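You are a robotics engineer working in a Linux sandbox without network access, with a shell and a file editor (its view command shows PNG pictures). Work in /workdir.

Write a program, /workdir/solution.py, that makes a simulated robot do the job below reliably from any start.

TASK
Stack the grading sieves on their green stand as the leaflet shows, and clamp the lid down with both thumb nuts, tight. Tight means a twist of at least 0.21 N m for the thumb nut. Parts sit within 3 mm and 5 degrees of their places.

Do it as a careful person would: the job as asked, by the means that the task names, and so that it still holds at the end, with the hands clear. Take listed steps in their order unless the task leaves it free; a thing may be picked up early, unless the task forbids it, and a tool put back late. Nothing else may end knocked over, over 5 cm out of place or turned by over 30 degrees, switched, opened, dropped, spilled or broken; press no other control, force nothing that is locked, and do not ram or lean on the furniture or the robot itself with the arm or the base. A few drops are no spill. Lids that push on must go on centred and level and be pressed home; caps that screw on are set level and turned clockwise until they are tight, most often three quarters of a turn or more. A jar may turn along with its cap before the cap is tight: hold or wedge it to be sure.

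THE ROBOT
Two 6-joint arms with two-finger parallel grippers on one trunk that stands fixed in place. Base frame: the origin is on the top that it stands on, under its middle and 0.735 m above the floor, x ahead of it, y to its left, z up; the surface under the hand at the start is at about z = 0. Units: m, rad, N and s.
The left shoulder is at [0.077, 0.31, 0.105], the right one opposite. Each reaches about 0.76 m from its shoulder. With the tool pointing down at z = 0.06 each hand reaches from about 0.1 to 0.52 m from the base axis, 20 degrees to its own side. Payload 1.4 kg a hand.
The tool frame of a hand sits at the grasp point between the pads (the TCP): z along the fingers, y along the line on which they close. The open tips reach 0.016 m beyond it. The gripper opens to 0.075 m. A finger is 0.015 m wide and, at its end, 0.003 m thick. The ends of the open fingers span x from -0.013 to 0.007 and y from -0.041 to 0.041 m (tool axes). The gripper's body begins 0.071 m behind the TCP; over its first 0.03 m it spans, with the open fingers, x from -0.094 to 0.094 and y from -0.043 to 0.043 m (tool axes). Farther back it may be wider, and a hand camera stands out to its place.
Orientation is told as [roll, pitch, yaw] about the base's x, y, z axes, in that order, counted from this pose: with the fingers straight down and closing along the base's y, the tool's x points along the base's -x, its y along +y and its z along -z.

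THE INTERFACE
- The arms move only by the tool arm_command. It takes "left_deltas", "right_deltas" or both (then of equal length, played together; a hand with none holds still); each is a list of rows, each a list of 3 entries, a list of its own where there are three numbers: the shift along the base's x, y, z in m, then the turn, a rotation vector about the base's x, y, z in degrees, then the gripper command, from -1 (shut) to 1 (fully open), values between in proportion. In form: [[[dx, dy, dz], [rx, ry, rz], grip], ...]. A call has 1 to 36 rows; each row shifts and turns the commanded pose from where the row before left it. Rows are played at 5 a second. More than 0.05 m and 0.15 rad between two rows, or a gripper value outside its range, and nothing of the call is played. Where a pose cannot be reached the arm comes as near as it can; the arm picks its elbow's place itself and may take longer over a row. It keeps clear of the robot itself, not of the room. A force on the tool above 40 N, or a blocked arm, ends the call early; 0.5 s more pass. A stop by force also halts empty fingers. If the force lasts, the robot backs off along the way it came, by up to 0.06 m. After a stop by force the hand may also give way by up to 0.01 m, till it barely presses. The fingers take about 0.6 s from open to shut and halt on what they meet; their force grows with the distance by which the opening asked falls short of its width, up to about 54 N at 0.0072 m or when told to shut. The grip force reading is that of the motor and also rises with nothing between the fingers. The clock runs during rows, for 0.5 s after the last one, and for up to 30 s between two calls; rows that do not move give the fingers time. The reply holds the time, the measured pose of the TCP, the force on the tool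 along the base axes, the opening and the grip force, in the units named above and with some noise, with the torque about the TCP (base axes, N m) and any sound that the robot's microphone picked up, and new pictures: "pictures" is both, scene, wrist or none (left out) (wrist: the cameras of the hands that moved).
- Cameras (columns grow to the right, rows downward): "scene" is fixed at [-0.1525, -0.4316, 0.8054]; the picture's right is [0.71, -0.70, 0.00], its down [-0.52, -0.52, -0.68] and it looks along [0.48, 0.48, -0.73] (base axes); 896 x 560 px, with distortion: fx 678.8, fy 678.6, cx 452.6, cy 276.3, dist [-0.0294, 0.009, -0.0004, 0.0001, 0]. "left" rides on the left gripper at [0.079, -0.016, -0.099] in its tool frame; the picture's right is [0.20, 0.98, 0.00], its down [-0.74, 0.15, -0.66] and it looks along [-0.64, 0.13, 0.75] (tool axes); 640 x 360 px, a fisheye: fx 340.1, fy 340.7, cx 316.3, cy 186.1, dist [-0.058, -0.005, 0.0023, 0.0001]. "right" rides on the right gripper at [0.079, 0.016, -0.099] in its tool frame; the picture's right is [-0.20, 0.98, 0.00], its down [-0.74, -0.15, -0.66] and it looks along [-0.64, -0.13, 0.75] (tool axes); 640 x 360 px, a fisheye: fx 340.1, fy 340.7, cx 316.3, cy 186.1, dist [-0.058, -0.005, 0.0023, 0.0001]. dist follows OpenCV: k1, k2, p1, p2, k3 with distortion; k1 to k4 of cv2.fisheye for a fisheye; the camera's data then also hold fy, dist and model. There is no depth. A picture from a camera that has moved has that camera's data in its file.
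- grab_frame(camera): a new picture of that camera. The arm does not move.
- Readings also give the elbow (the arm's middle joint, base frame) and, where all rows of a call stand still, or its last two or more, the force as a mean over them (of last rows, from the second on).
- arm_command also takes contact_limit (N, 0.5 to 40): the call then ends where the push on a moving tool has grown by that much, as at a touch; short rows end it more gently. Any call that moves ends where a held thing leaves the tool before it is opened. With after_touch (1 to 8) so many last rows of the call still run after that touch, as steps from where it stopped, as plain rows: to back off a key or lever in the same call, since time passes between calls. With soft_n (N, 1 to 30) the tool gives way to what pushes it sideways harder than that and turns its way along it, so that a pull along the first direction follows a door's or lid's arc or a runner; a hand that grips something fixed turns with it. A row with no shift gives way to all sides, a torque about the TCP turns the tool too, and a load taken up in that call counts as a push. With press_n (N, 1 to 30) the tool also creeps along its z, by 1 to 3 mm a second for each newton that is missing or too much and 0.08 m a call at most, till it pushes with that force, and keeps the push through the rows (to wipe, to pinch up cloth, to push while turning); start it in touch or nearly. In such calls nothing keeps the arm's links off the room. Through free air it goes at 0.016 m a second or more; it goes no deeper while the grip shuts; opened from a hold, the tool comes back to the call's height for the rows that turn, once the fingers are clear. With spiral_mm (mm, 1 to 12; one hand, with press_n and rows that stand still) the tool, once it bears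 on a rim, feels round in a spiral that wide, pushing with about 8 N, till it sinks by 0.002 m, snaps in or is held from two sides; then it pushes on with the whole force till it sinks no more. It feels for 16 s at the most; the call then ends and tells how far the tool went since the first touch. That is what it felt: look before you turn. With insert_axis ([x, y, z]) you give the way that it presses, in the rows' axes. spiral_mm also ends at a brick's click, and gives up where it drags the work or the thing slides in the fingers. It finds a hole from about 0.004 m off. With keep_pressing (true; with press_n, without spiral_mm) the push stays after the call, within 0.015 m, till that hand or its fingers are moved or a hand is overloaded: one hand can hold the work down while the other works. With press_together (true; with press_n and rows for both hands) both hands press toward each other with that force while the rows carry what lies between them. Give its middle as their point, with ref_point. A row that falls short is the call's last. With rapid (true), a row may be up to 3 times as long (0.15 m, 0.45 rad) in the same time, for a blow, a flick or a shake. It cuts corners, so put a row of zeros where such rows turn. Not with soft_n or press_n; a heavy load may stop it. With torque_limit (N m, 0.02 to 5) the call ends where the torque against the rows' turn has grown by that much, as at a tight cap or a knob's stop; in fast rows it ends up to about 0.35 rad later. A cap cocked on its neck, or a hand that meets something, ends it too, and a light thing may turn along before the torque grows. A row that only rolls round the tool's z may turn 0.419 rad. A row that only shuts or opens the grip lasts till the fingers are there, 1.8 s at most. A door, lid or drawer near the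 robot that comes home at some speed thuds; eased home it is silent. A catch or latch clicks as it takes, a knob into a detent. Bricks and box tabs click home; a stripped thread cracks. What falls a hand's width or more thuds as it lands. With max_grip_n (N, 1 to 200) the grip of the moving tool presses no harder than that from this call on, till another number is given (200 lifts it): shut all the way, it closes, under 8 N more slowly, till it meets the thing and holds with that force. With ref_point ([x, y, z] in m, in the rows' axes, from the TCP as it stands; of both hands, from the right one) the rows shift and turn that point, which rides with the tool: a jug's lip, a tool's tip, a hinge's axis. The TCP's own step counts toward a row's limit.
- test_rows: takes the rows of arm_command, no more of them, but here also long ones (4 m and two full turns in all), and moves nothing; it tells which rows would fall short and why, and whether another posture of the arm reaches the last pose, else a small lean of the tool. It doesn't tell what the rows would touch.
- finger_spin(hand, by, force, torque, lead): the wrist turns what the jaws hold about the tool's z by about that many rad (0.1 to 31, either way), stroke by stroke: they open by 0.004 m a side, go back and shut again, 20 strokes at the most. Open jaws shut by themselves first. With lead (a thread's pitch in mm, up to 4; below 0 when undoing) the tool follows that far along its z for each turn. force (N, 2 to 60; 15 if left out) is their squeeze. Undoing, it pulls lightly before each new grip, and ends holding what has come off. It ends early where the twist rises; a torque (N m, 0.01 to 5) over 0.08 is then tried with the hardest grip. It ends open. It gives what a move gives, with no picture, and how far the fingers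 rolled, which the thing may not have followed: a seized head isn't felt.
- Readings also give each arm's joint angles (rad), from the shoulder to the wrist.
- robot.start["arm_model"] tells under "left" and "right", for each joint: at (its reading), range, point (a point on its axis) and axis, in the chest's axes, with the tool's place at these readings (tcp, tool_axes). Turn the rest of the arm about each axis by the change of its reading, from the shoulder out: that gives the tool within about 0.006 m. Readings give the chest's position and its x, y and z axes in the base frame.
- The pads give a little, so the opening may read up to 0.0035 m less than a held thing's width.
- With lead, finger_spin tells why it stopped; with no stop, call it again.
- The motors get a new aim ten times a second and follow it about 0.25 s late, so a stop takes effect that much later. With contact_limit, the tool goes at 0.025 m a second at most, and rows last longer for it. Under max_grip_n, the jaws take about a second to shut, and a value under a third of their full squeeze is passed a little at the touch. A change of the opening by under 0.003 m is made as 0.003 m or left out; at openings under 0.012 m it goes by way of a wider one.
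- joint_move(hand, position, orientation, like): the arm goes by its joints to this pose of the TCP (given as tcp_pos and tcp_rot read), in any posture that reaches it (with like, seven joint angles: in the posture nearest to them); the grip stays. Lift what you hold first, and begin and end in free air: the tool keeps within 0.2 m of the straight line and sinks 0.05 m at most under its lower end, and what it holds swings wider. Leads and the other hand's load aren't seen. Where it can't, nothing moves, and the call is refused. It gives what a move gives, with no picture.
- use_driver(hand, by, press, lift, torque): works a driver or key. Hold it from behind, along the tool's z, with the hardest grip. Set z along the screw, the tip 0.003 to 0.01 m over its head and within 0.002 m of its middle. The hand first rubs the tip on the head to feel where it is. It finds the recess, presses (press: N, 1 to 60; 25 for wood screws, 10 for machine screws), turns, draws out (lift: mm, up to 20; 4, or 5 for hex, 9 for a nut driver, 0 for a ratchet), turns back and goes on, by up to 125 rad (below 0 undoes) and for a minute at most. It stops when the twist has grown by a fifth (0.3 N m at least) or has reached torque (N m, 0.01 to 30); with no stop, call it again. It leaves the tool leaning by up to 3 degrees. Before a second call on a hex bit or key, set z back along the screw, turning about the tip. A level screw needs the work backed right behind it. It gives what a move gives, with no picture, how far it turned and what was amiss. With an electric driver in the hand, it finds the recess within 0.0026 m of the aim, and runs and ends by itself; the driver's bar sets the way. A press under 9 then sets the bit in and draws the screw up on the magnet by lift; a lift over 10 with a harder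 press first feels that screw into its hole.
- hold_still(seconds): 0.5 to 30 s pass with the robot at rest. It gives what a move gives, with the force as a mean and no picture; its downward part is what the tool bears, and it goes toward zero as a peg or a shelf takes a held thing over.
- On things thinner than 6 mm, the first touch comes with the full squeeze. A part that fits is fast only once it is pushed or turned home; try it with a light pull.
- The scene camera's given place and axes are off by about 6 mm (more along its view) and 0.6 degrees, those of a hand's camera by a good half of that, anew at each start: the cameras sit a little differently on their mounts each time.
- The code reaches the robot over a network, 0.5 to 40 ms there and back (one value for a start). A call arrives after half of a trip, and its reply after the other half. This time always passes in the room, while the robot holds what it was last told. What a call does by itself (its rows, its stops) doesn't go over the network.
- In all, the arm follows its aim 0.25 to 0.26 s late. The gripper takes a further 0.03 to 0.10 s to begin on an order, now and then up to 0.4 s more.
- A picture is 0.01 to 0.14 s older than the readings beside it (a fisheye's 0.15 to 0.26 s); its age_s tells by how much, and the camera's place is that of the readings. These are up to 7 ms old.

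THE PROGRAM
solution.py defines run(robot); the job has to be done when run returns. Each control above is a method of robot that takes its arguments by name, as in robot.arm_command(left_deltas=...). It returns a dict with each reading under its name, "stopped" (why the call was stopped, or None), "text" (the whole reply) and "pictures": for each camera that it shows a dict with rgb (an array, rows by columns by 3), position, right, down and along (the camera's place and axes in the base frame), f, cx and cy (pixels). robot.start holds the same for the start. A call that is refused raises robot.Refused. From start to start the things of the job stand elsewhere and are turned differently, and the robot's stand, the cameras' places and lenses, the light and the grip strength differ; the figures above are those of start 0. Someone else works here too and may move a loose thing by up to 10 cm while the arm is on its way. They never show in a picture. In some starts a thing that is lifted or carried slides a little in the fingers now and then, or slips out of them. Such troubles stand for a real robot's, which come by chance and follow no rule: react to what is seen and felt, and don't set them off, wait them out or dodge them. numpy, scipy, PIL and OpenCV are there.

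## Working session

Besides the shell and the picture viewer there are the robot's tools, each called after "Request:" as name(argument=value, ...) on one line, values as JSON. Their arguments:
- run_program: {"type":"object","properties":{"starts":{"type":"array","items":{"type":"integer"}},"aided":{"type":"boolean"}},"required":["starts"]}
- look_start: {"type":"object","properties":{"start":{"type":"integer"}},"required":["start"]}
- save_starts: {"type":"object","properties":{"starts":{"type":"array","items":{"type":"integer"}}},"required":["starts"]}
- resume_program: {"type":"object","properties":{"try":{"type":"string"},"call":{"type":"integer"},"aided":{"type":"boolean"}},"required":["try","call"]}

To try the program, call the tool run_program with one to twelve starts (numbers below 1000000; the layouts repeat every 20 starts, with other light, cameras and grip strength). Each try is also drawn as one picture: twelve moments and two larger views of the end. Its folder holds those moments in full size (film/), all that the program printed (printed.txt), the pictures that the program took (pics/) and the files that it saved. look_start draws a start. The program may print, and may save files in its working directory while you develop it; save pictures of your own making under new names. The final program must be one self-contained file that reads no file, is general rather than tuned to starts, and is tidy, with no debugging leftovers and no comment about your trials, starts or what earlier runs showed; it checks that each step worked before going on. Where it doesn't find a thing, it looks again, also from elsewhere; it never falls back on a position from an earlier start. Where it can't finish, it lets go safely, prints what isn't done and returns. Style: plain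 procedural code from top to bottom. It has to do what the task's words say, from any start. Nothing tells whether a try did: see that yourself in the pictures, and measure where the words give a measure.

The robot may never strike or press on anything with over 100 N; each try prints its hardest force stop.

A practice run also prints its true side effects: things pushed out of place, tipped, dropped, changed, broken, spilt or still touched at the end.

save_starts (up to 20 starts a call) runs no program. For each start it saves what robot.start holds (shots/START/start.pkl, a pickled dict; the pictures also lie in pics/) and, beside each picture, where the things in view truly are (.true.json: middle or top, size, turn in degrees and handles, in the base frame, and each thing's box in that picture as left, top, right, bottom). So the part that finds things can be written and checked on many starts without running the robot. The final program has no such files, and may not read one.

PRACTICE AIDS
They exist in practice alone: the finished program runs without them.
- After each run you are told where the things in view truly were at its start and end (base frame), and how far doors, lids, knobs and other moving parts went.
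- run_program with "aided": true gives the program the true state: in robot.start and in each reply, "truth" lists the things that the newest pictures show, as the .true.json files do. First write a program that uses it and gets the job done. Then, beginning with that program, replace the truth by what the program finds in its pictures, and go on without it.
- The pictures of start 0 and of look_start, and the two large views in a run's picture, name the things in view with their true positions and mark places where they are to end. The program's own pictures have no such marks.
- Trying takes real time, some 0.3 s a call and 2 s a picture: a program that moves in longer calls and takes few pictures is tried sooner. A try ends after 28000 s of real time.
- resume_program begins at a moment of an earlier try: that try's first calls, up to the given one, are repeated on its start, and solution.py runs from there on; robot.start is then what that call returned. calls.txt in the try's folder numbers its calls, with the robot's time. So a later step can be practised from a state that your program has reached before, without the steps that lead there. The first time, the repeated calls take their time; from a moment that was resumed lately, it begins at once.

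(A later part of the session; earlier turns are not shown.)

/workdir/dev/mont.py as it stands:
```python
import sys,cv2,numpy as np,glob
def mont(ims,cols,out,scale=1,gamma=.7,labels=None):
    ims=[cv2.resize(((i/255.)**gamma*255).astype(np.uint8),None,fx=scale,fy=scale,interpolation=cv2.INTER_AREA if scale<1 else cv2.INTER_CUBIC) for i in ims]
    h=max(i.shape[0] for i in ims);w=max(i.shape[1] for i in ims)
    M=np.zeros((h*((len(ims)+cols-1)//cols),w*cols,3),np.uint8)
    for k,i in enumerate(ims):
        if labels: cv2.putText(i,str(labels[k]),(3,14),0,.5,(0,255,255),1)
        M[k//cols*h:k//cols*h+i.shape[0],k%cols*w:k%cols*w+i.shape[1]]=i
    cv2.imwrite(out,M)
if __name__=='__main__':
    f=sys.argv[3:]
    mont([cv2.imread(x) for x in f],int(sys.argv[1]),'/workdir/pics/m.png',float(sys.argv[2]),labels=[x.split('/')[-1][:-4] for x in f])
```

Request:
run_program(starts=[1,2,3,4,5,6,7,8,9,10], aided=true)

```text
start 1: the program ran to its end; ended at 22 s after 12 calls; force stops 0; side effects: none; picture: runs/017_start1/film.png
truly, at the start (base frame, m): catch pan middle [0.231, -0.024, 0.03], turned -90.0 degrees; fine sieve middle [0.251, 0.475, 0.03], turned 134.0 degrees; medium sieve middle [0.219, -0.218, 0.03], turned 130.0 degrees; coarse sieve middle [0.231, 0.316, 0.03], turned -90.0 degrees; clamp lid middle [0.391, -0.059, 0.03], turned -78.0 degrees; thumb nut middle [0.236, 0.17, 0.018], turned -46.0 degrees; thumb nut middle [0.459, 0.309, 0.014], turned 84.0 degrees; sieve stand middle [0.341, 0.146, 0.101], turned -90.0 degrees; sieve work board middle [0.301, 0.146, 0.005], turned -90.0 degrees; sieve leaflet middle [0.571, 0.015, 0.133], turned -90.0 degrees
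truly, at the end (base frame, m): catch pan middle [0.231, -0.024, 0.03], turned -90.0 degrees; fine sieve middle [0.251, 0.475, 0.03], turned 134.0 degrees; medium sieve middle [0.219, -0.218, 0.03], turned 130.0 degrees; coarse sieve middle [0.231, 0.316, 0.03], turned -90.0 degrees; clamp lid middle [0.391, -0.059, 0.03], turned -78.0 degrees; thumb nut middle [0.236, 0.17, 0.018], turned -46.0 degrees; thumb nut middle [0.459, 0.309, 0.014], turned 84.0 degrees; sieve work board middle [0.301, 0.146, 0.005], turned -90.0 degrees; sieve stand middle [0.341, 0.146, 0.101], turned -90.0 degrees
left [ 0.0767 -0.0131 -0.0965] 0.7863247863247863
right [ 0.0833  0.0167 -0.1046] 0.923728813559322
left [0.3966 0.2967 0.1095] room [0.08, 0.11, 0.14, 0.18, 0.21, 0.19]
right [ 0.398  -0.2964  0.1179] room [0.07, 0.11, 0.14, 0.17, 0.2, 0.18]
(array([0.1914, 0.4656, 0.2375]), array([[-0.5327, -0.7833,  0.3204],
       [-0.6712,  0.6216,  0.4038],
       [-0.5155,  0.    , -0.8569]]))
   look0 c6 r ok d [-0.2 -2.9 -2.2] [-1.1 -0.3 -1.5] sd [0.9 0.7 1. ] board:103/0.98 plate:98/0.91 seat:40/0.97 rods:80/0.97 tips:30/1.00
   look1 c9 l ok d [-1.7  3.  -0.7] [ 0.2 -1.4 -1. ] sd [0.6 0.6 0.6] board:81/0.94 plate:114/0.95 seat:40/0.95 rods:80/0.93 tips:37/1.00
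Traceback (most recent call last):
  File "solution.py", line 1028, in run
    travel(h, (np.array(p), tool_rot(yaw, 12))); look(h)
    ~~~~~~^^^^^^^^^^^^^^^^^^^^^^^^^^^^^^^^^^^^^
  File "solution.py", line 854, in travel
    raise GiveUp(f"the {hand} arm has no free way to {np.round(pose[0], 3)}")
<run_path>.GiveUp: the left arm has no free way to [0.22 0.3  0.22]

start 2: the program ran to its end; ended at 22 s after 12 calls; force stops 0; side effects: none; picture: runs/017_start2/film.png
truly, at the start (base frame, m): catch pan middle [0.231, -0.124, 0.03], turned -90.0 degrees; fine sieve middle [0.348, 0.376, 0.03], turned -95.0 degrees; medium sieve middle [0.24, -0.263, 0.03], turned 142.0 degrees; coarse sieve middle [0.231, 0.216, 0.03], turned -90.0 degrees; clamp lid middle [0.391, -0.159, 0.03], turned -78.0 degrees; thumb nut middle [0.23, 0.132, 0.018], turned -145.0 degrees; thumb nut middle [0.491, 0.232, 0.009], turned -175.0 degrees; sieve leaflet middle [0.571, -0.107, 0.133], turned -89.0 degrees; sieve stand middle [0.341, 0.046, 0.101], turned -90.0 degrees; sieve work board middle [0.301, 0.046, 0.005], turned -90.0 degrees
truly, at the end (base frame, m): catch pan middle [0.231, -0.124, 0.03], turned -90.0 degrees; fine sieve middle [0.348, 0.376, 0.03], turned -95.0 degrees; medium sieve middle [0.24, -0.263, 0.03], turned 142.0 degrees; coarse sieve middle [0.231, 0.216, 0.03], turned -90.0 degrees; clamp lid middle [0.391, -0.159, 0.03], turned -78.0 degrees; thumb nut middle [0.23, 0.132, 0.018], turned -145.0 degrees; sieve work board middle [0.301, 0.046, 0.005], turned -90.0 degrees; sieve stand middle [0.341, 0.046, 0.101], turned -90.0 degrees
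left [ 0.0813 -0.0168 -0.1021] 0.8135593220338984
right [ 0.0765  0.0176 -0.0995] 0.7435897435897436
left [0.3972 0.2963 0.1103] room [0.08, 0.11, 0.15, 0.18, 0.21, 0.19]
right [ 0.3977 -0.2967  0.1177] room [0.07, 0.11, 0.14, 0.17, 0.2, 0.18]
(array([0.1914, 0.4656, 0.2375]), array([[-0.5327, -0.7833,  0.3204],
       [-0.6712,  0.6216,  0.4038],
       [-0.5155,  0.    , -0.8569]]))
   look0 c6 r ok d [-1.6 -1.7 -1.6] [ 1.4  1.6 -4.1] sd [0.8 0.7 0.7] board:95/0.97 plate:111/0.98 seat:40/0.95 rods:75/0.96 tips:16/1.00
   look1 c9 l ok d [-2.2  0.1 -0.2] [-0.3 -0.6  0.1] sd [1.  0.9 1.3] board:81/0.96 plate:101/0.82 seat:40/0.97 rods:55/0.93 tips:18/0.67
Traceback (most recent call last):
  File "solution.py", line 1028, in run
    travel(h, (np.array(p), tool_rot(yaw, 12))); look(h)
    ~~~~~~^^^^^^^^^^^^^^^^^^^^^^^^^^^^^^^^^^^^^
  File "solution.py", line 854, in travel
    raise GiveUp(f"the {hand} arm has no free way to {np.round(pose[0], 3)}")
<run_path>.GiveUp: the left arm has no free way to [0.22 0.3  0.22]

start 3: the program ran to its end; ended at 9 s after 5 calls; force stops 0; side effects: none; picture: runs/017_start3/film.png
truly, at the start (base frame, m): catch pan middle [0.231, 0.026, 0.03], turned -90.0 degrees; fine sieve middle [0.381, 0.522, 0.03], turned 115.0 degrees; medium sieve middle [0.241, -0.105, 0.03], turned 95.0 degrees; coarse sieve middle [0.231, 0.366, 0.03], turned -90.0 degrees; clamp lid middle [0.36, -0.058, 0.03], turned 89.0 degrees; thumb nut middle [0.239, 0.485, 0.018], turned -177.0 degrees; thumb nut middle [0.425, 0.365, 0.018], turned 148.0 degrees; sieve work board middle [0.301, 0.196, 0.005], turned -90.0 degrees; sieve stand middle [0.341, 0.196, 0.101], turned -90.0 degrees
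truly, at the end (base frame, m): catch pan middle [0.231, 0.026, 0.03], turned -90.0 degrees; fine sieve middle [0.381, 0.522, 0.03], turned 115.0 degrees; medium sieve middle [0.241, -0.105, 0.03], turned 95.0 degrees; coarse sieve middle [0.231, 0.366, 0.03], turned -90.0 degrees; clamp lid middle [0.36, -0.058, 0.03], turned 89.0 degrees; thumb nut middle [0.239, 0.485, 0.018], turned -177.0 degrees; thumb nut middle [0.425, 0.365, 0.018], turned 148.0 degrees; sieve work board middle [0.301, 0.196, 0.005], turned -90.0 degrees; sieve stand middle [0.341, 0.196, 0.101], turned -90.0 degrees
left [ 0.0762 -0.0172 -0.1005] 0.923728813559322
right [ 0.0793  0.0171 -0.1015] 0.9152542372881356
left [0.2137 0.5153 0.1336] room [0.21, 0.22, 0.23, 0.24, 0.26, 0.23]
right [ 0.3978 -0.2963  0.1183] room [0.08, 0.11, 0.14, 0.17, 0.2, 0.18]
(array([0.1914, 0.4656, 0.2375]), array([[-0.5327, -0.7833,  0.3204],
       [-0.6712,  0.6216,  0.4038],
       [-0.5155,  0.    , -0.8569]]))
Traceback (most recent call last):
  File "solution.py", line 1028, in run
    travel(h, (np.array(p), tool_rot(yaw, 12))); look(h)
    ~~~~~~^^^^^^^^^^^^^^^^^^^^^^^^^^^^^^^^^^^^^
  File "solution.py", line 852, in travel
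    route = joint_room(goal) > -0.05 and find_route(hand, start, np.clip(goal, Q_LOW + 0.005, Q_HIGH - 0.005), max(opening(hand), gap or 0))
                                         ~~~~~~~~~~^^^^^^^^^^^^^^^^^^^^^^^^^^^^^^^^^^^^^^^^^^^^^^^^^^^^^^^^^^^^^^^^^^^^^^^^^^^^^^^^^^^^^^^^^
  File "solution.py", line 820, in find_route
    end_room = room([start, goal])[1]
               ~~~~^^^^^^^^^^^^^^^
  File "solution.py", line 818, in room
    return poses, clearance(hand, [(p + error[:3], R @ rot(error[3:])) for p, R in poses], gap, held)
                  ~~~~~~~~~^^^^^^^^^^^^^^^^^^^^^^^^^^^^^^^^^^^^^^^^^^^^^^^^^^^^^^^^^^^^^^^^^^^^^^^^^^
  File "solution.py", line 720, in clearance
    room = gaps(balls.reshape(-1, 4), skip).reshape(len(poses), -1).min(1)
           ~~~~^^^^^^^^^^^^^^^^^^^^^^^^^^^^
  File "solution.py", line 696, in gaps
    sheet = world["leaflet"]
            ~~~~~^^^^^^^^^^^
KeyError: 'leaflet'

start 4: the program ran to its end; ended at 22 s after 13 calls; force stops 0; side effects: none; picture: runs/017_start4/film.png
truly, at the start (base frame, m): catch pan middle [0.231, 0.026, 0.03], turned -90.0 degrees; fine sieve middle [0.324, 0.563, 0.03], turned 55.0 degrees; medium sieve middle [0.257, -0.203, 0.03], turned 117.0 degrees; coarse sieve middle [0.231, 0.366, 0.03], turned -90.0 degrees; clamp lid middle [0.391, -0.009, 0.03], turned -78.0 degrees; thumb nut middle [0.439, 0.486, 0.018], turned 94.0 degrees; thumb nut middle [0.384, 0.324, 0.018], turned -34.0 degrees; sieve work board middle [0.301, 0.196, 0.005], turned -90.0 degrees; sieve stand middle [0.341, 0.196, 0.101], turned -90.0 degrees; sieve leaflet middle [0.57, 0.048, 0.133], turned -90.0 degrees
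truly, at the end (base frame, m): catch pan middle [0.231, 0.026, 0.03], turned -90.0 degrees; fine sieve middle [0.324, 0.563, 0.03], turned 55.0 degrees; medium sieve middle [0.257, -0.203, 0.03], turned 117.0 degrees; coarse sieve middle [0.231, 0.366, 0.03], turned -90.0 degrees; clamp lid middle [0.391, -0.009, 0.03], turned -78.0 degrees; thumb nut middle [0.439, 0.486, 0.018], turned 94.0 degrees; thumb nut middle [0.384, 0.324, 0.018], turned -34.0 degrees; sieve work board middle [0.301, 0.196, 0.005], turned -90.0 degrees; sieve stand middle [0.341, 0.196, 0.101], turned -90.0 degrees
left [ 0.078  -0.0138 -0.0971] 0.9652173913043478
right [ 0.0767  0.0172 -0.0929] 0.9646017699115044
left [0.2263 0.5068 0.1268] room [0.21, 0.21, 0.22, 0.24, 0.25, 0.23]
right [ 0.3978 -0.2959  0.1165] room [0.07, 0.1, 0.13, 0.16, 0.2, 0.17]
(array([0.1914, 0.4656, 0.2375]), array([[-0.5327, -0.7833,  0.3204],
       [-0.6712,  0.6216,  0.4038],
       [-0.5155,  0.    , -0.8569]]))
   look0 c7 r ok d [-0.8 -6.3 -5.3] [-0.8  3.2 -3.4] sd [0.9 0.7 1.3] board:84/0.95 plate:88/0.82 seat:38/0.92 rods:66/0.97 tips:16/1.00
   look1 c10 l ok d [-4.2  3.9  0.7] [ 2.1  0.7 -0.3] sd [0.7 0.7 0.5] board:74/0.95 plate:113/0.87 seat:40/0.97 rods:69/0.96 tips:19/1.00
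Traceback (most recent call last):
  File "solution.py", line 1028, in run
    travel(h, (np.array(p), tool_rot(yaw, 12))); look(h)
    ~~~~~~^^^^^^^^^^^^^^^^^^^^^^^^^^^^^^^^^^^^^
  File "solution.py", line 854, in travel
    raise GiveUp(f"the {hand} arm has no free way to {np.round(pose[0], 3)}")
<run_path>.GiveUp: the left arm has no free way to [0.22 0.3  0.22]

start 5: the program ran to its end; ended at 28 s after 18 calls; force stops 0; side effects: none; picture: runs/017_start5/film.png
truly, at the start (base frame, m): catch pan middle [0.231, -0.024, 0.03], turned -90.0 degrees; fine sieve middle [0.387, 0.463, 0.03], turned -170.0 degrees; medium sieve middle [0.21, -0.208, 0.03], turned 111.0 degrees; coarse sieve middle [0.231, 0.316, 0.03], turned -90.0 degrees; clamp lid middle [0.391, -0.059, 0.03], turned -78.0 degrees; thumb nut middle [0.342, 0.347, 0.018], turned -168.0 degrees; thumb nut middle [0.435, 0.198, 0.018], turned 103.0 degrees; sieve stand middle [0.341, 0.146, 0.101], turned -90.0 degrees; sieve work board middle [0.301, 0.146, 0.005], turned -90.0 degrees; sieve leaflet middle [0.574, 0.03, 0.133], turned -91.0 degrees
truly, at the end (base frame, m): catch pan middle [0.231, -0.024, 0.03], turned -90.0 degrees; fine sieve middle [0.387, 0.463, 0.03], turned -170.0 degrees; medium sieve middle [0.21, -0.208, 0.03], turned 111.0 degrees; coarse sieve middle [0.231, 0.316, 0.03], turned -90.0 degrees; clamp lid middle [0.391, -0.059, 0.03], turned -78.0 degrees; thumb nut middle [0.342, 0.347, 0.018], turned -168.0 degrees; thumb nut middle [0.435, 0.198, 0.018], turned 103.0 degrees; sieve stand middle [0.341, 0.146, 0.101], turned -90.0 degrees; sieve work board middle [0.301, 0.146, 0.005], turned -90.0 degrees
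left [ 0.0752 -0.0173 -0.0935] 0.8173913043478261
right [ 0.0809  0.0174 -0.1003] 0.9487179487179487
left [0.3985 0.2963 0.1107] room [0.08, 0.12, 0.15, 0.18, 0.22, 0.2]
right [ 0.3947 -0.2967  0.1206] room [0.07, 0.1, 0.13, 0.16, 0.19, 0.16]
(array([0.1914, 0.4656, 0.2375]), array([[-0.5327, -0.7833,  0.3204],
       [-0.6712,  0.6216,  0.4038],
       [-0.5155,  0.    , -0.8569]]))
   look0 c7 r ok d [ 0.7  2.7 -0.5] [ 0.3 -3.3 -0.8] sd [0.9 0.7 1.1] board:96/0.97 plate:97/0.87 seat:40/0.93 rods:80/0.99 tips:30/1.00
   look1 c11 l ok d [ 1.7 -7.5 -2.3] [-3.1  1.5 -1.5] sd [0.6 0.5 0.5] board:78/0.94 plate:116/0.88 seat:40/0.97 rods:80/0.96 tips:39/1.00
   look2 c14 l ok d [-3.4  6.  -0.8] [ 1.2 -0.   0.2] sd [0.6 0.3 0.5] board:115/0.96 plate:104/0.68 seat:32/1.00 rods:66/0.88 tips:24/1.00

start 6: the program ran to its end; ended at 22 s after 12 calls; force stops 0; side effects: none; picture: runs/017_start6/film.png
truly, at the start (base frame, m): catch pan middle [0.287, -0.092, 0.03], turned 74.0 degrees; fine sieve middle [0.341, 0.42, 0.03], turned 40.0 degrees; medium sieve middle [0.287, -0.261, 0.03], turned 64.0 degrees; coarse sieve middle [0.324, 0.253, 0.03], turned -89.0 degrees; clamp lid middle [0.441, -0.109, 0.03], turned -78.0 degrees; thumb nut middle [0.453, 0.373, 0.018], turned 72.0 degrees; thumb nut middle [0.556, 0.266, 0.009], turned 62.0 degrees; sieve leaflet middle [0.625, -0.032, 0.133], turned -91.0 degrees; sieve work board middle [0.351, 0.096, 0.005], turned -90.0 degrees; sieve stand middle [0.391, 0.096, 0.101], turned -90.0 degrees
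truly, at the end (base frame, m): catch pan middle [0.287, -0.092, 0.03], turned 74.0 degrees; fine sieve middle [0.341, 0.42, 0.03], turned 40.0 degrees; medium sieve middle [0.287, -0.261, 0.03], turned 64.0 degrees; coarse sieve middle [0.324, 0.253, 0.03], turned -89.0 degrees; clamp lid middle [0.441, -0.109, 0.03], turned -78.0 degrees; thumb nut middle [0.453, 0.373, 0.018], turned 72.0 degrees; thumb nut middle [0.556, 0.266, 0.009], turned 62.0 degrees; sieve work board middle [0.351, 0.096, 0.005], turned -90.0 degrees; sieve stand middle [0.391, 0.096, 0.101], turned -90.0 degrees
left [ 0.0746 -0.0162 -0.0975] 0.9316239316239316
right [ 0.0761  0.0167 -0.096 ] 0.9565217391304348
left [0.2726 0.4637 0.1079] room [0.19, 0.2, 0.21, 0.22, 0.24, 0.21]
right [ 0.3975 -0.2963  0.117 ] room [0.07, 0.11, 0.14, 0.17, 0.2, 0.18]
(array([0.1914, 0.4656, 0.2375]), array([[-0.5327, -0.7833,  0.3204],
       [-0.6712,  0.6216,  0.4038],
       [-0.5155,  0.    , -0.8569]]))
   look0 c6 r ok d [-1.9 -3.  -4. ] [-0.6  1.8  0. ] sd [0.6 0.6 1. ] board:133/1.00 plate:79/1.00 seat:38/0.95 rods:47/0.98 tips:14/1.00
   look1 c9 l ok d [-1.5  5.8 -0.3] [ 0.4 -1.5 -0.6] sd [0.7 0.8 1. ] board:93/0.94 plate:98/0.96 seat:40/0.93 rods:80/0.99 tips:35/0.94
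Traceback (most recent call last):
  File "solution.py", line 1028, in run
    travel(h, (np.array(p), tool_rot(yaw, 12))); look(h)
    ~~~~~~^^^^^^^^^^^^^^^^^^^^^^^^^^^^^^^^^^^^^
  File "solution.py", line 854, in travel
    raise GiveUp(f"the {hand} arm has no free way to {np.round(pose[0], 3)}")
<run_path>.GiveUp: the left arm has no free way to [0.22 0.3  0.22]

start 7: the program ran to its end; ended at 22 s after 12 calls; force stops 0; side effects: none; picture: runs/017_start7/film.png
truly, at the start (base frame, m): catch pan middle [0.305, -0.083, 0.03], turned 88.0 degrees; fine sieve middle [0.382, 0.432, 0.03], turned 178.0 degrees; medium sieve middle [0.262, -0.253, 0.03], turned 156.0 degrees; coarse sieve middle [0.317, 0.292, 0.03], turned -65.0 degrees; clamp lid middle [0.441, -0.109, 0.03], turned -78.0 degrees; thumb nut middle [0.294, 0.121, 0.018], turned -29.0 degrees; thumb nut middle [0.509, 0.239, 0.013], turned 118.0 degrees; sieve stand middle [0.391, 0.096, 0.101], turned -90.0 degrees; sieve work board middle [0.351, 0.096, 0.005], turned -90.0 degrees; sieve leaflet middle [0.621, -0.008, 0.133], turned -89.0 degrees
truly, at the end (base frame, m): catch pan middle [0.305, -0.083, 0.03], turned 88.0 degrees; fine sieve middle [0.382, 0.432, 0.03], turned 178.0 degrees; medium sieve middle [0.262, -0.253, 0.03], turned 156.0 degrees; coarse sieve middle [0.317, 0.292, 0.03], turned -65.0 degrees; clamp lid middle [0.441, -0.109, 0.03], turned -78.0 degrees; thumb nut middle [0.294, 0.121, 0.018], turned -29.0 degrees; thumb nut middle [0.509, 0.239, 0.013], turned 118.0 degrees; sieve work board middle [0.351, 0.096, 0.005], turned -90.0 degrees; sieve stand middle [0.391, 0.096, 0.101], turned -90.0 degrees
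left [ 0.0819 -0.0129 -0.1011] 0.8376068376068376
right [ 0.0813  0.0152 -0.0998] 0.9401709401709402
left [0.3978 0.2967 0.1102] room [0.08, 0.12, 0.15, 0.18, 0.22, 0.2]
right [ 0.3978 -0.296   0.1184] room [0.08, 0.11, 0.14, 0.17, 0.2, 0.18]
(array([0.1914, 0.4656, 0.2375]), array([[-0.5327, -0.7833,  0.3204],
       [-0.6712,  0.6216,  0.4038],
       [-0.5155,  0.    , -0.8569]]))
   look0 c6 r ok d [-1.6 -2.1 -3.4] [-0.7  0.5 -0.6] sd [0.6 0.7 1. ] board:133/0.95 plate:89/0.97 seat:39/0.92 rods:55/0.98 tips:14/1.00
   look1 c9 l ok d [-2.   0.1 -3.5] [-0.5  1.6  0.1] sd [0.8 0.7 0.9] board:105/0.97 plate:110/1.00 seat:40/0.93 rods:80/0.96 tips:35/0.83
Traceback (most recent call last):
  File "solution.py", line 1028, in run
    travel(h, (np.array(p), tool_rot(yaw, 12))); look(h)
    ~~~~~~^^^^^^^^^^^^^^^^^^^^^^^^^^^^^^^^^^^^^
  File "solution.py", line 854, in travel
    raise GiveUp(f"the {hand} arm has no free way to {np.round(pose[0], 3)}")
<run_path>.GiveUp: the left arm has no free way to [0.22 0.3  0.22]

start 8: the program ran to its end; ended at 25 s after 16 calls; force stops 0; side effects: none; picture: runs/017_start8/film.png
truly, at the start (base frame, m): catch pan middle [0.236, -0.057, 0.03], turned -76.0 degrees; fine sieve middle [0.338, 0.513, 0.03], turned -154.0 degrees; medium sieve middle [0.298, -0.253, 0.03], turned 52.0 degrees; coarse sieve middle [0.231, 0.316, 0.03], turned -90.0 degrees; clamp lid middle [0.391, -0.059, 0.03], turned -78.0 degrees; thumb nut middle [0.429, 0.375, 0.018], turned -8.0 degrees; thumb nut middle [0.495, 0.291, 0.009], turned -93.0 degrees; sieve work board middle [0.301, 0.146, 0.005], turned -90.0 degrees; sieve stand middle [0.341, 0.146, 0.101], turned -90.0 degrees; sieve leaflet middle [0.569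, 0.046, 0.133], turned -89.0 degrees
truly, at the end (base frame, m): catch pan middle [0.236, -0.057, 0.03], turned -76.0 degrees; fine sieve middle [0.338, 0.513, 0.03], turned -154.0 degrees; medium sieve middle [0.298, -0.253, 0.03], turned 52.0 degrees; coarse sieve middle [0.231, 0.316, 0.03], turned -90.0 degrees; clamp lid middle [0.391, -0.059, 0.03], turned -78.0 degrees; thumb nut middle [0.429, 0.375, 0.018], turned -8.0 degrees; thumb nut middle [0.495, 0.291, 0.009], turned -93.0 degrees; sieve stand middle [0.341, 0.146, 0.101], turned -90.0 degrees; sieve work board middle [0.301, 0.146, 0.005], turned -90.0 degrees; sieve leaflet middle [0.569, 0.046, 0.133], turned -89.0 degrees
left [ 0.0832 -0.0165 -0.1001] 0.9230769230769231
right [ 0.0748  0.0146 -0.0965] 0.9401709401709402
left [0.2569 0.4797 0.0957] room [0.22, 0.2, 0.21, 0.22, 0.24, 0.21]
right [ 0.3976 -0.2964  0.1239] room [0.09, 0.12, 0.15, 0.18, 0.21, 0.18]
(array([0.1914, 0.4656, 0.2375]), array([[-0.5327, -0.7833,  0.3204],
       [-0.6712,  0.6216,  0.4038],
       [-0.5155,  0.    , -0.8569]]))
   look0 c6 r ok d [-0.8  4.6  1. ] [ 1.6 -3.8  0.1] sd [0.9 0.7 1. ] board:86/0.95 plate:97/0.89 seat:40/0.97 rods:80/0.97 tips:33/1.00
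   look1 c10 l ok d [ -3.  -10.7  -3.4] [ 0.   5.4 -1.2] sd [0.7 0.6 0.6] board:72/0.96 plate:117/0.87 seat:40/0.93 rods:80/0.96 tips:38/1.00
   look2 c12 l ok d [-0.7 10.4 -1.5] [ 1.2 -0.6  0.6] sd [0.6 0.3 0.8] board:121/0.93 plate:104/0.76 seat:33/0.97 rods:67/0.93 tips:23/1.00

start 9: the program ran to its end; ended at 24 s after 14 calls; force stops 0; side effects: none; picture: runs/017_start9/film.png
truly, at the start (base frame, m): catch pan middle [0.245, -0.137, 0.03], turned 170.0 degrees; fine sieve middle [0.256, 0.41, 0.03], turned -31.0 degrees; medium sieve middle [0.269, -0.329, 0.03], turned 86.0 degrees; coarse sieve middle [0.274, 0.208, 0.03], turned 2.0 degrees; clamp lid middle [0.391, -0.159, 0.03], turned -78.0 degrees; thumb nut middle [0.412, 0.297, 0.018], turned 96.0 degrees; thumb nut middle [0.459, 0.231, 0.013], turned -23.0 degrees; sieve stand middle [0.341, 0.046, 0.101], turned -90.0 degrees; sieve leaflet middle [0.566, -0.074, 0.133], turned -90.0 degrees; sieve work board middle [0.301, 0.046, 0.005], turned -90.0 degrees
truly, at the end (base frame, m): catch pan middle [0.245, -0.137, 0.03], turned 170.0 degrees; fine sieve middle [0.256, 0.41, 0.03], turned -31.0 degrees; medium sieve middle [0.269, -0.329, 0.03], turned 86.0 degrees; coarse sieve middle [0.274, 0.208, 0.03], turned 2.0 degrees; clamp lid middle [0.391, -0.159, 0.03], turned -78.0 degrees; sieve work board middle [0.301, 0.046, 0.005], turned -90.0 degrees; sieve stand middle [0.341, 0.046, 0.101], turned -90.0 degrees
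left [ 0.0789 -0.0142 -0.0999] 0.8632478632478633
right [ 0.0773  0.0176 -0.0963] 0.8521739130434782
left [0.396  0.297  0.1104] room [0.08, 0.11, 0.14, 0.17, 0.21, 0.18]
right [ 0.3967 -0.2968  0.1185] room [0.07, 0.1, 0.13, 0.17, 0.2, 0.17]
(array([0.1914, 0.4656, 0.2375]), array([[-0.5327, -0.7833,  0.3204],
       [-0.6712,  0.6216,  0.4038],
       [-0.5155,  0.    , -0.8569]]))
   look0 c7 r ok d [-0.   0.1 -0.1] [-0.8 -1.9  0.5] sd [0.7 0.6 0.7] board:101/0.93 plate:110/0.97 seat:40/0.95 rods:68/0.93 tips:16/1.00
   look1 c11 l ok d [-0.9  7.8 -1.5] [ 1.7 -2.1 -3.3] sd [1.  1.  1.4] board:69/0.94 plate:83/0.80 seat:40/0.95 rods:56/0.91 tips:18/0.72
Traceback (most recent call last):
  File "solution.py", line 1028, in run
    travel(h, (np.array(p), tool_rot(yaw, 12))); look(h)
    ~~~~~~^^^^^^^^^^^^^^^^^^^^^^^^^^^^^^^^^^^^^
  File "solution.py", line 854, in travel
    raise GiveUp(f"the {hand} arm has no free way to {np.round(pose[0], 3)}")
<run_path>.GiveUp: the left arm has no free way to [0.22 0.3  0.22]

start 10: the program ran to its end; ended at 22 s after 12 calls; force stops 0; side effects: none; picture: runs/017_start10/film.png
truly, at the start (base frame, m): catch pan middle [0.281, -0.074, 0.03], turned -90.0 degrees; fine sieve middle [0.413, 0.415, 0.03], turned -88.0 degrees; medium sieve middle [0.286, -0.203, 0.03], turned -74.0 degrees; coarse sieve middle [0.281, 0.266, 0.03], turned -90.0 degrees; clamp lid middle [0.441, -0.109, 0.03], turned -78.0 degrees; thumb nut middle [0.405, 0.308, 0.018], turned 83.0 degrees; thumb nut middle [0.41, 0.217, 0.018], turned -13.0 degrees; sieve stand middle [0.391, 0.096, 0.101], turned -90.0 degrees; sieve work board middle [0.351, 0.096, 0.005], turned -90.0 degrees; sieve leaflet middle [0.617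, -0.04, 0.133], turned -90.0 degrees
truly, at the end (base frame, m): catch pan middle [0.281, -0.074, 0.03], turned -90.0 degrees; fine sieve middle [0.413, 0.415, 0.03], turned -88.0 degrees; medium sieve middle [0.286, -0.203, 0.03], turned -74.0 degrees; coarse sieve middle [0.281, 0.266, 0.03], turned -90.0 degrees; clamp lid middle [0.441, -0.109, 0.03], turned -78.0 degrees; thumb nut middle [0.405, 0.308, 0.018], turned 83.0 degrees; thumb nut middle [0.41, 0.217, 0.018], turned -13.0 degrees; sieve work board middle [0.351, 0.096, 0.005], turned -90.0 degrees; sieve stand middle [0.391, 0.096, 0.101], turned -90.0 degrees
left [ 0.0763 -0.0181 -0.0981] 0.811965811965812
right [ 0.0832  0.0165 -0.1008] 0.905982905982906
left [0.3972 0.2965 0.1099] room [0.08, 0.11, 0.15, 0.18, 0.22, 0.19]
right [ 0.397  -0.2964  0.1179] room [0.07, 0.1, 0.13, 0.16, 0.2, 0.17]
(array([0.1914, 0.4656, 0.2375]), array([[-0.5327, -0.7833,  0.3204],
       [-0.6712,  0.6216,  0.4038],
       [-0.5155,  0.    , -0.8569]]))
   look0 c6 r ok d [-3.4  2.  -1.3] [ 2.2 -0.  -2.1] sd [0.6 0.6 1. ] board:145/0.99 plate:99/0.98 seat:39/0.95 rods:67/0.96 tips:14/1.00
   look1 c9 l ok d [-1.3  0.2 -1.4] [-0.8 -0.1 -2.6] sd [0.8 0.7 0.9] board:100/0.93 plate:109/0.93 seat:40/0.95 rods:80/0.94 tips:34/0.97
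Traceback (most recent call last):
  File "solution.py", line 1028, in run
    travel(h, (np.array(p), tool_rot(yaw, 12))); look(h)
    ~~~~~~^^^^^^^^^^^^^^^^^^^^^^^^^^^^^^^^^^^^^
  File "solution.py", line 854, in travel
    raise GiveUp(f"the {hand} arm has no free way to {np.round(pose[0], 3)}")
<run_path>.GiveUp: the left arm has no free way to [0.22 0.3  0.22]
```

```bash
cd /workdir; ls runs/017_start4/pics; python3 dev/mont.py 3 0.62 $(for s in 1 2 3 4 5 6 7 8 9; do ls runs/017_start$s/pics/*scene.png | tail -1; done)
```

```text
000_left.json
000_left.png
000_right.json
000_right.png
000_scene.json
000_scene.png
006_scene.json
006_scene.png
011_right.json
011_right.png
016_left.json
016_left.png
```

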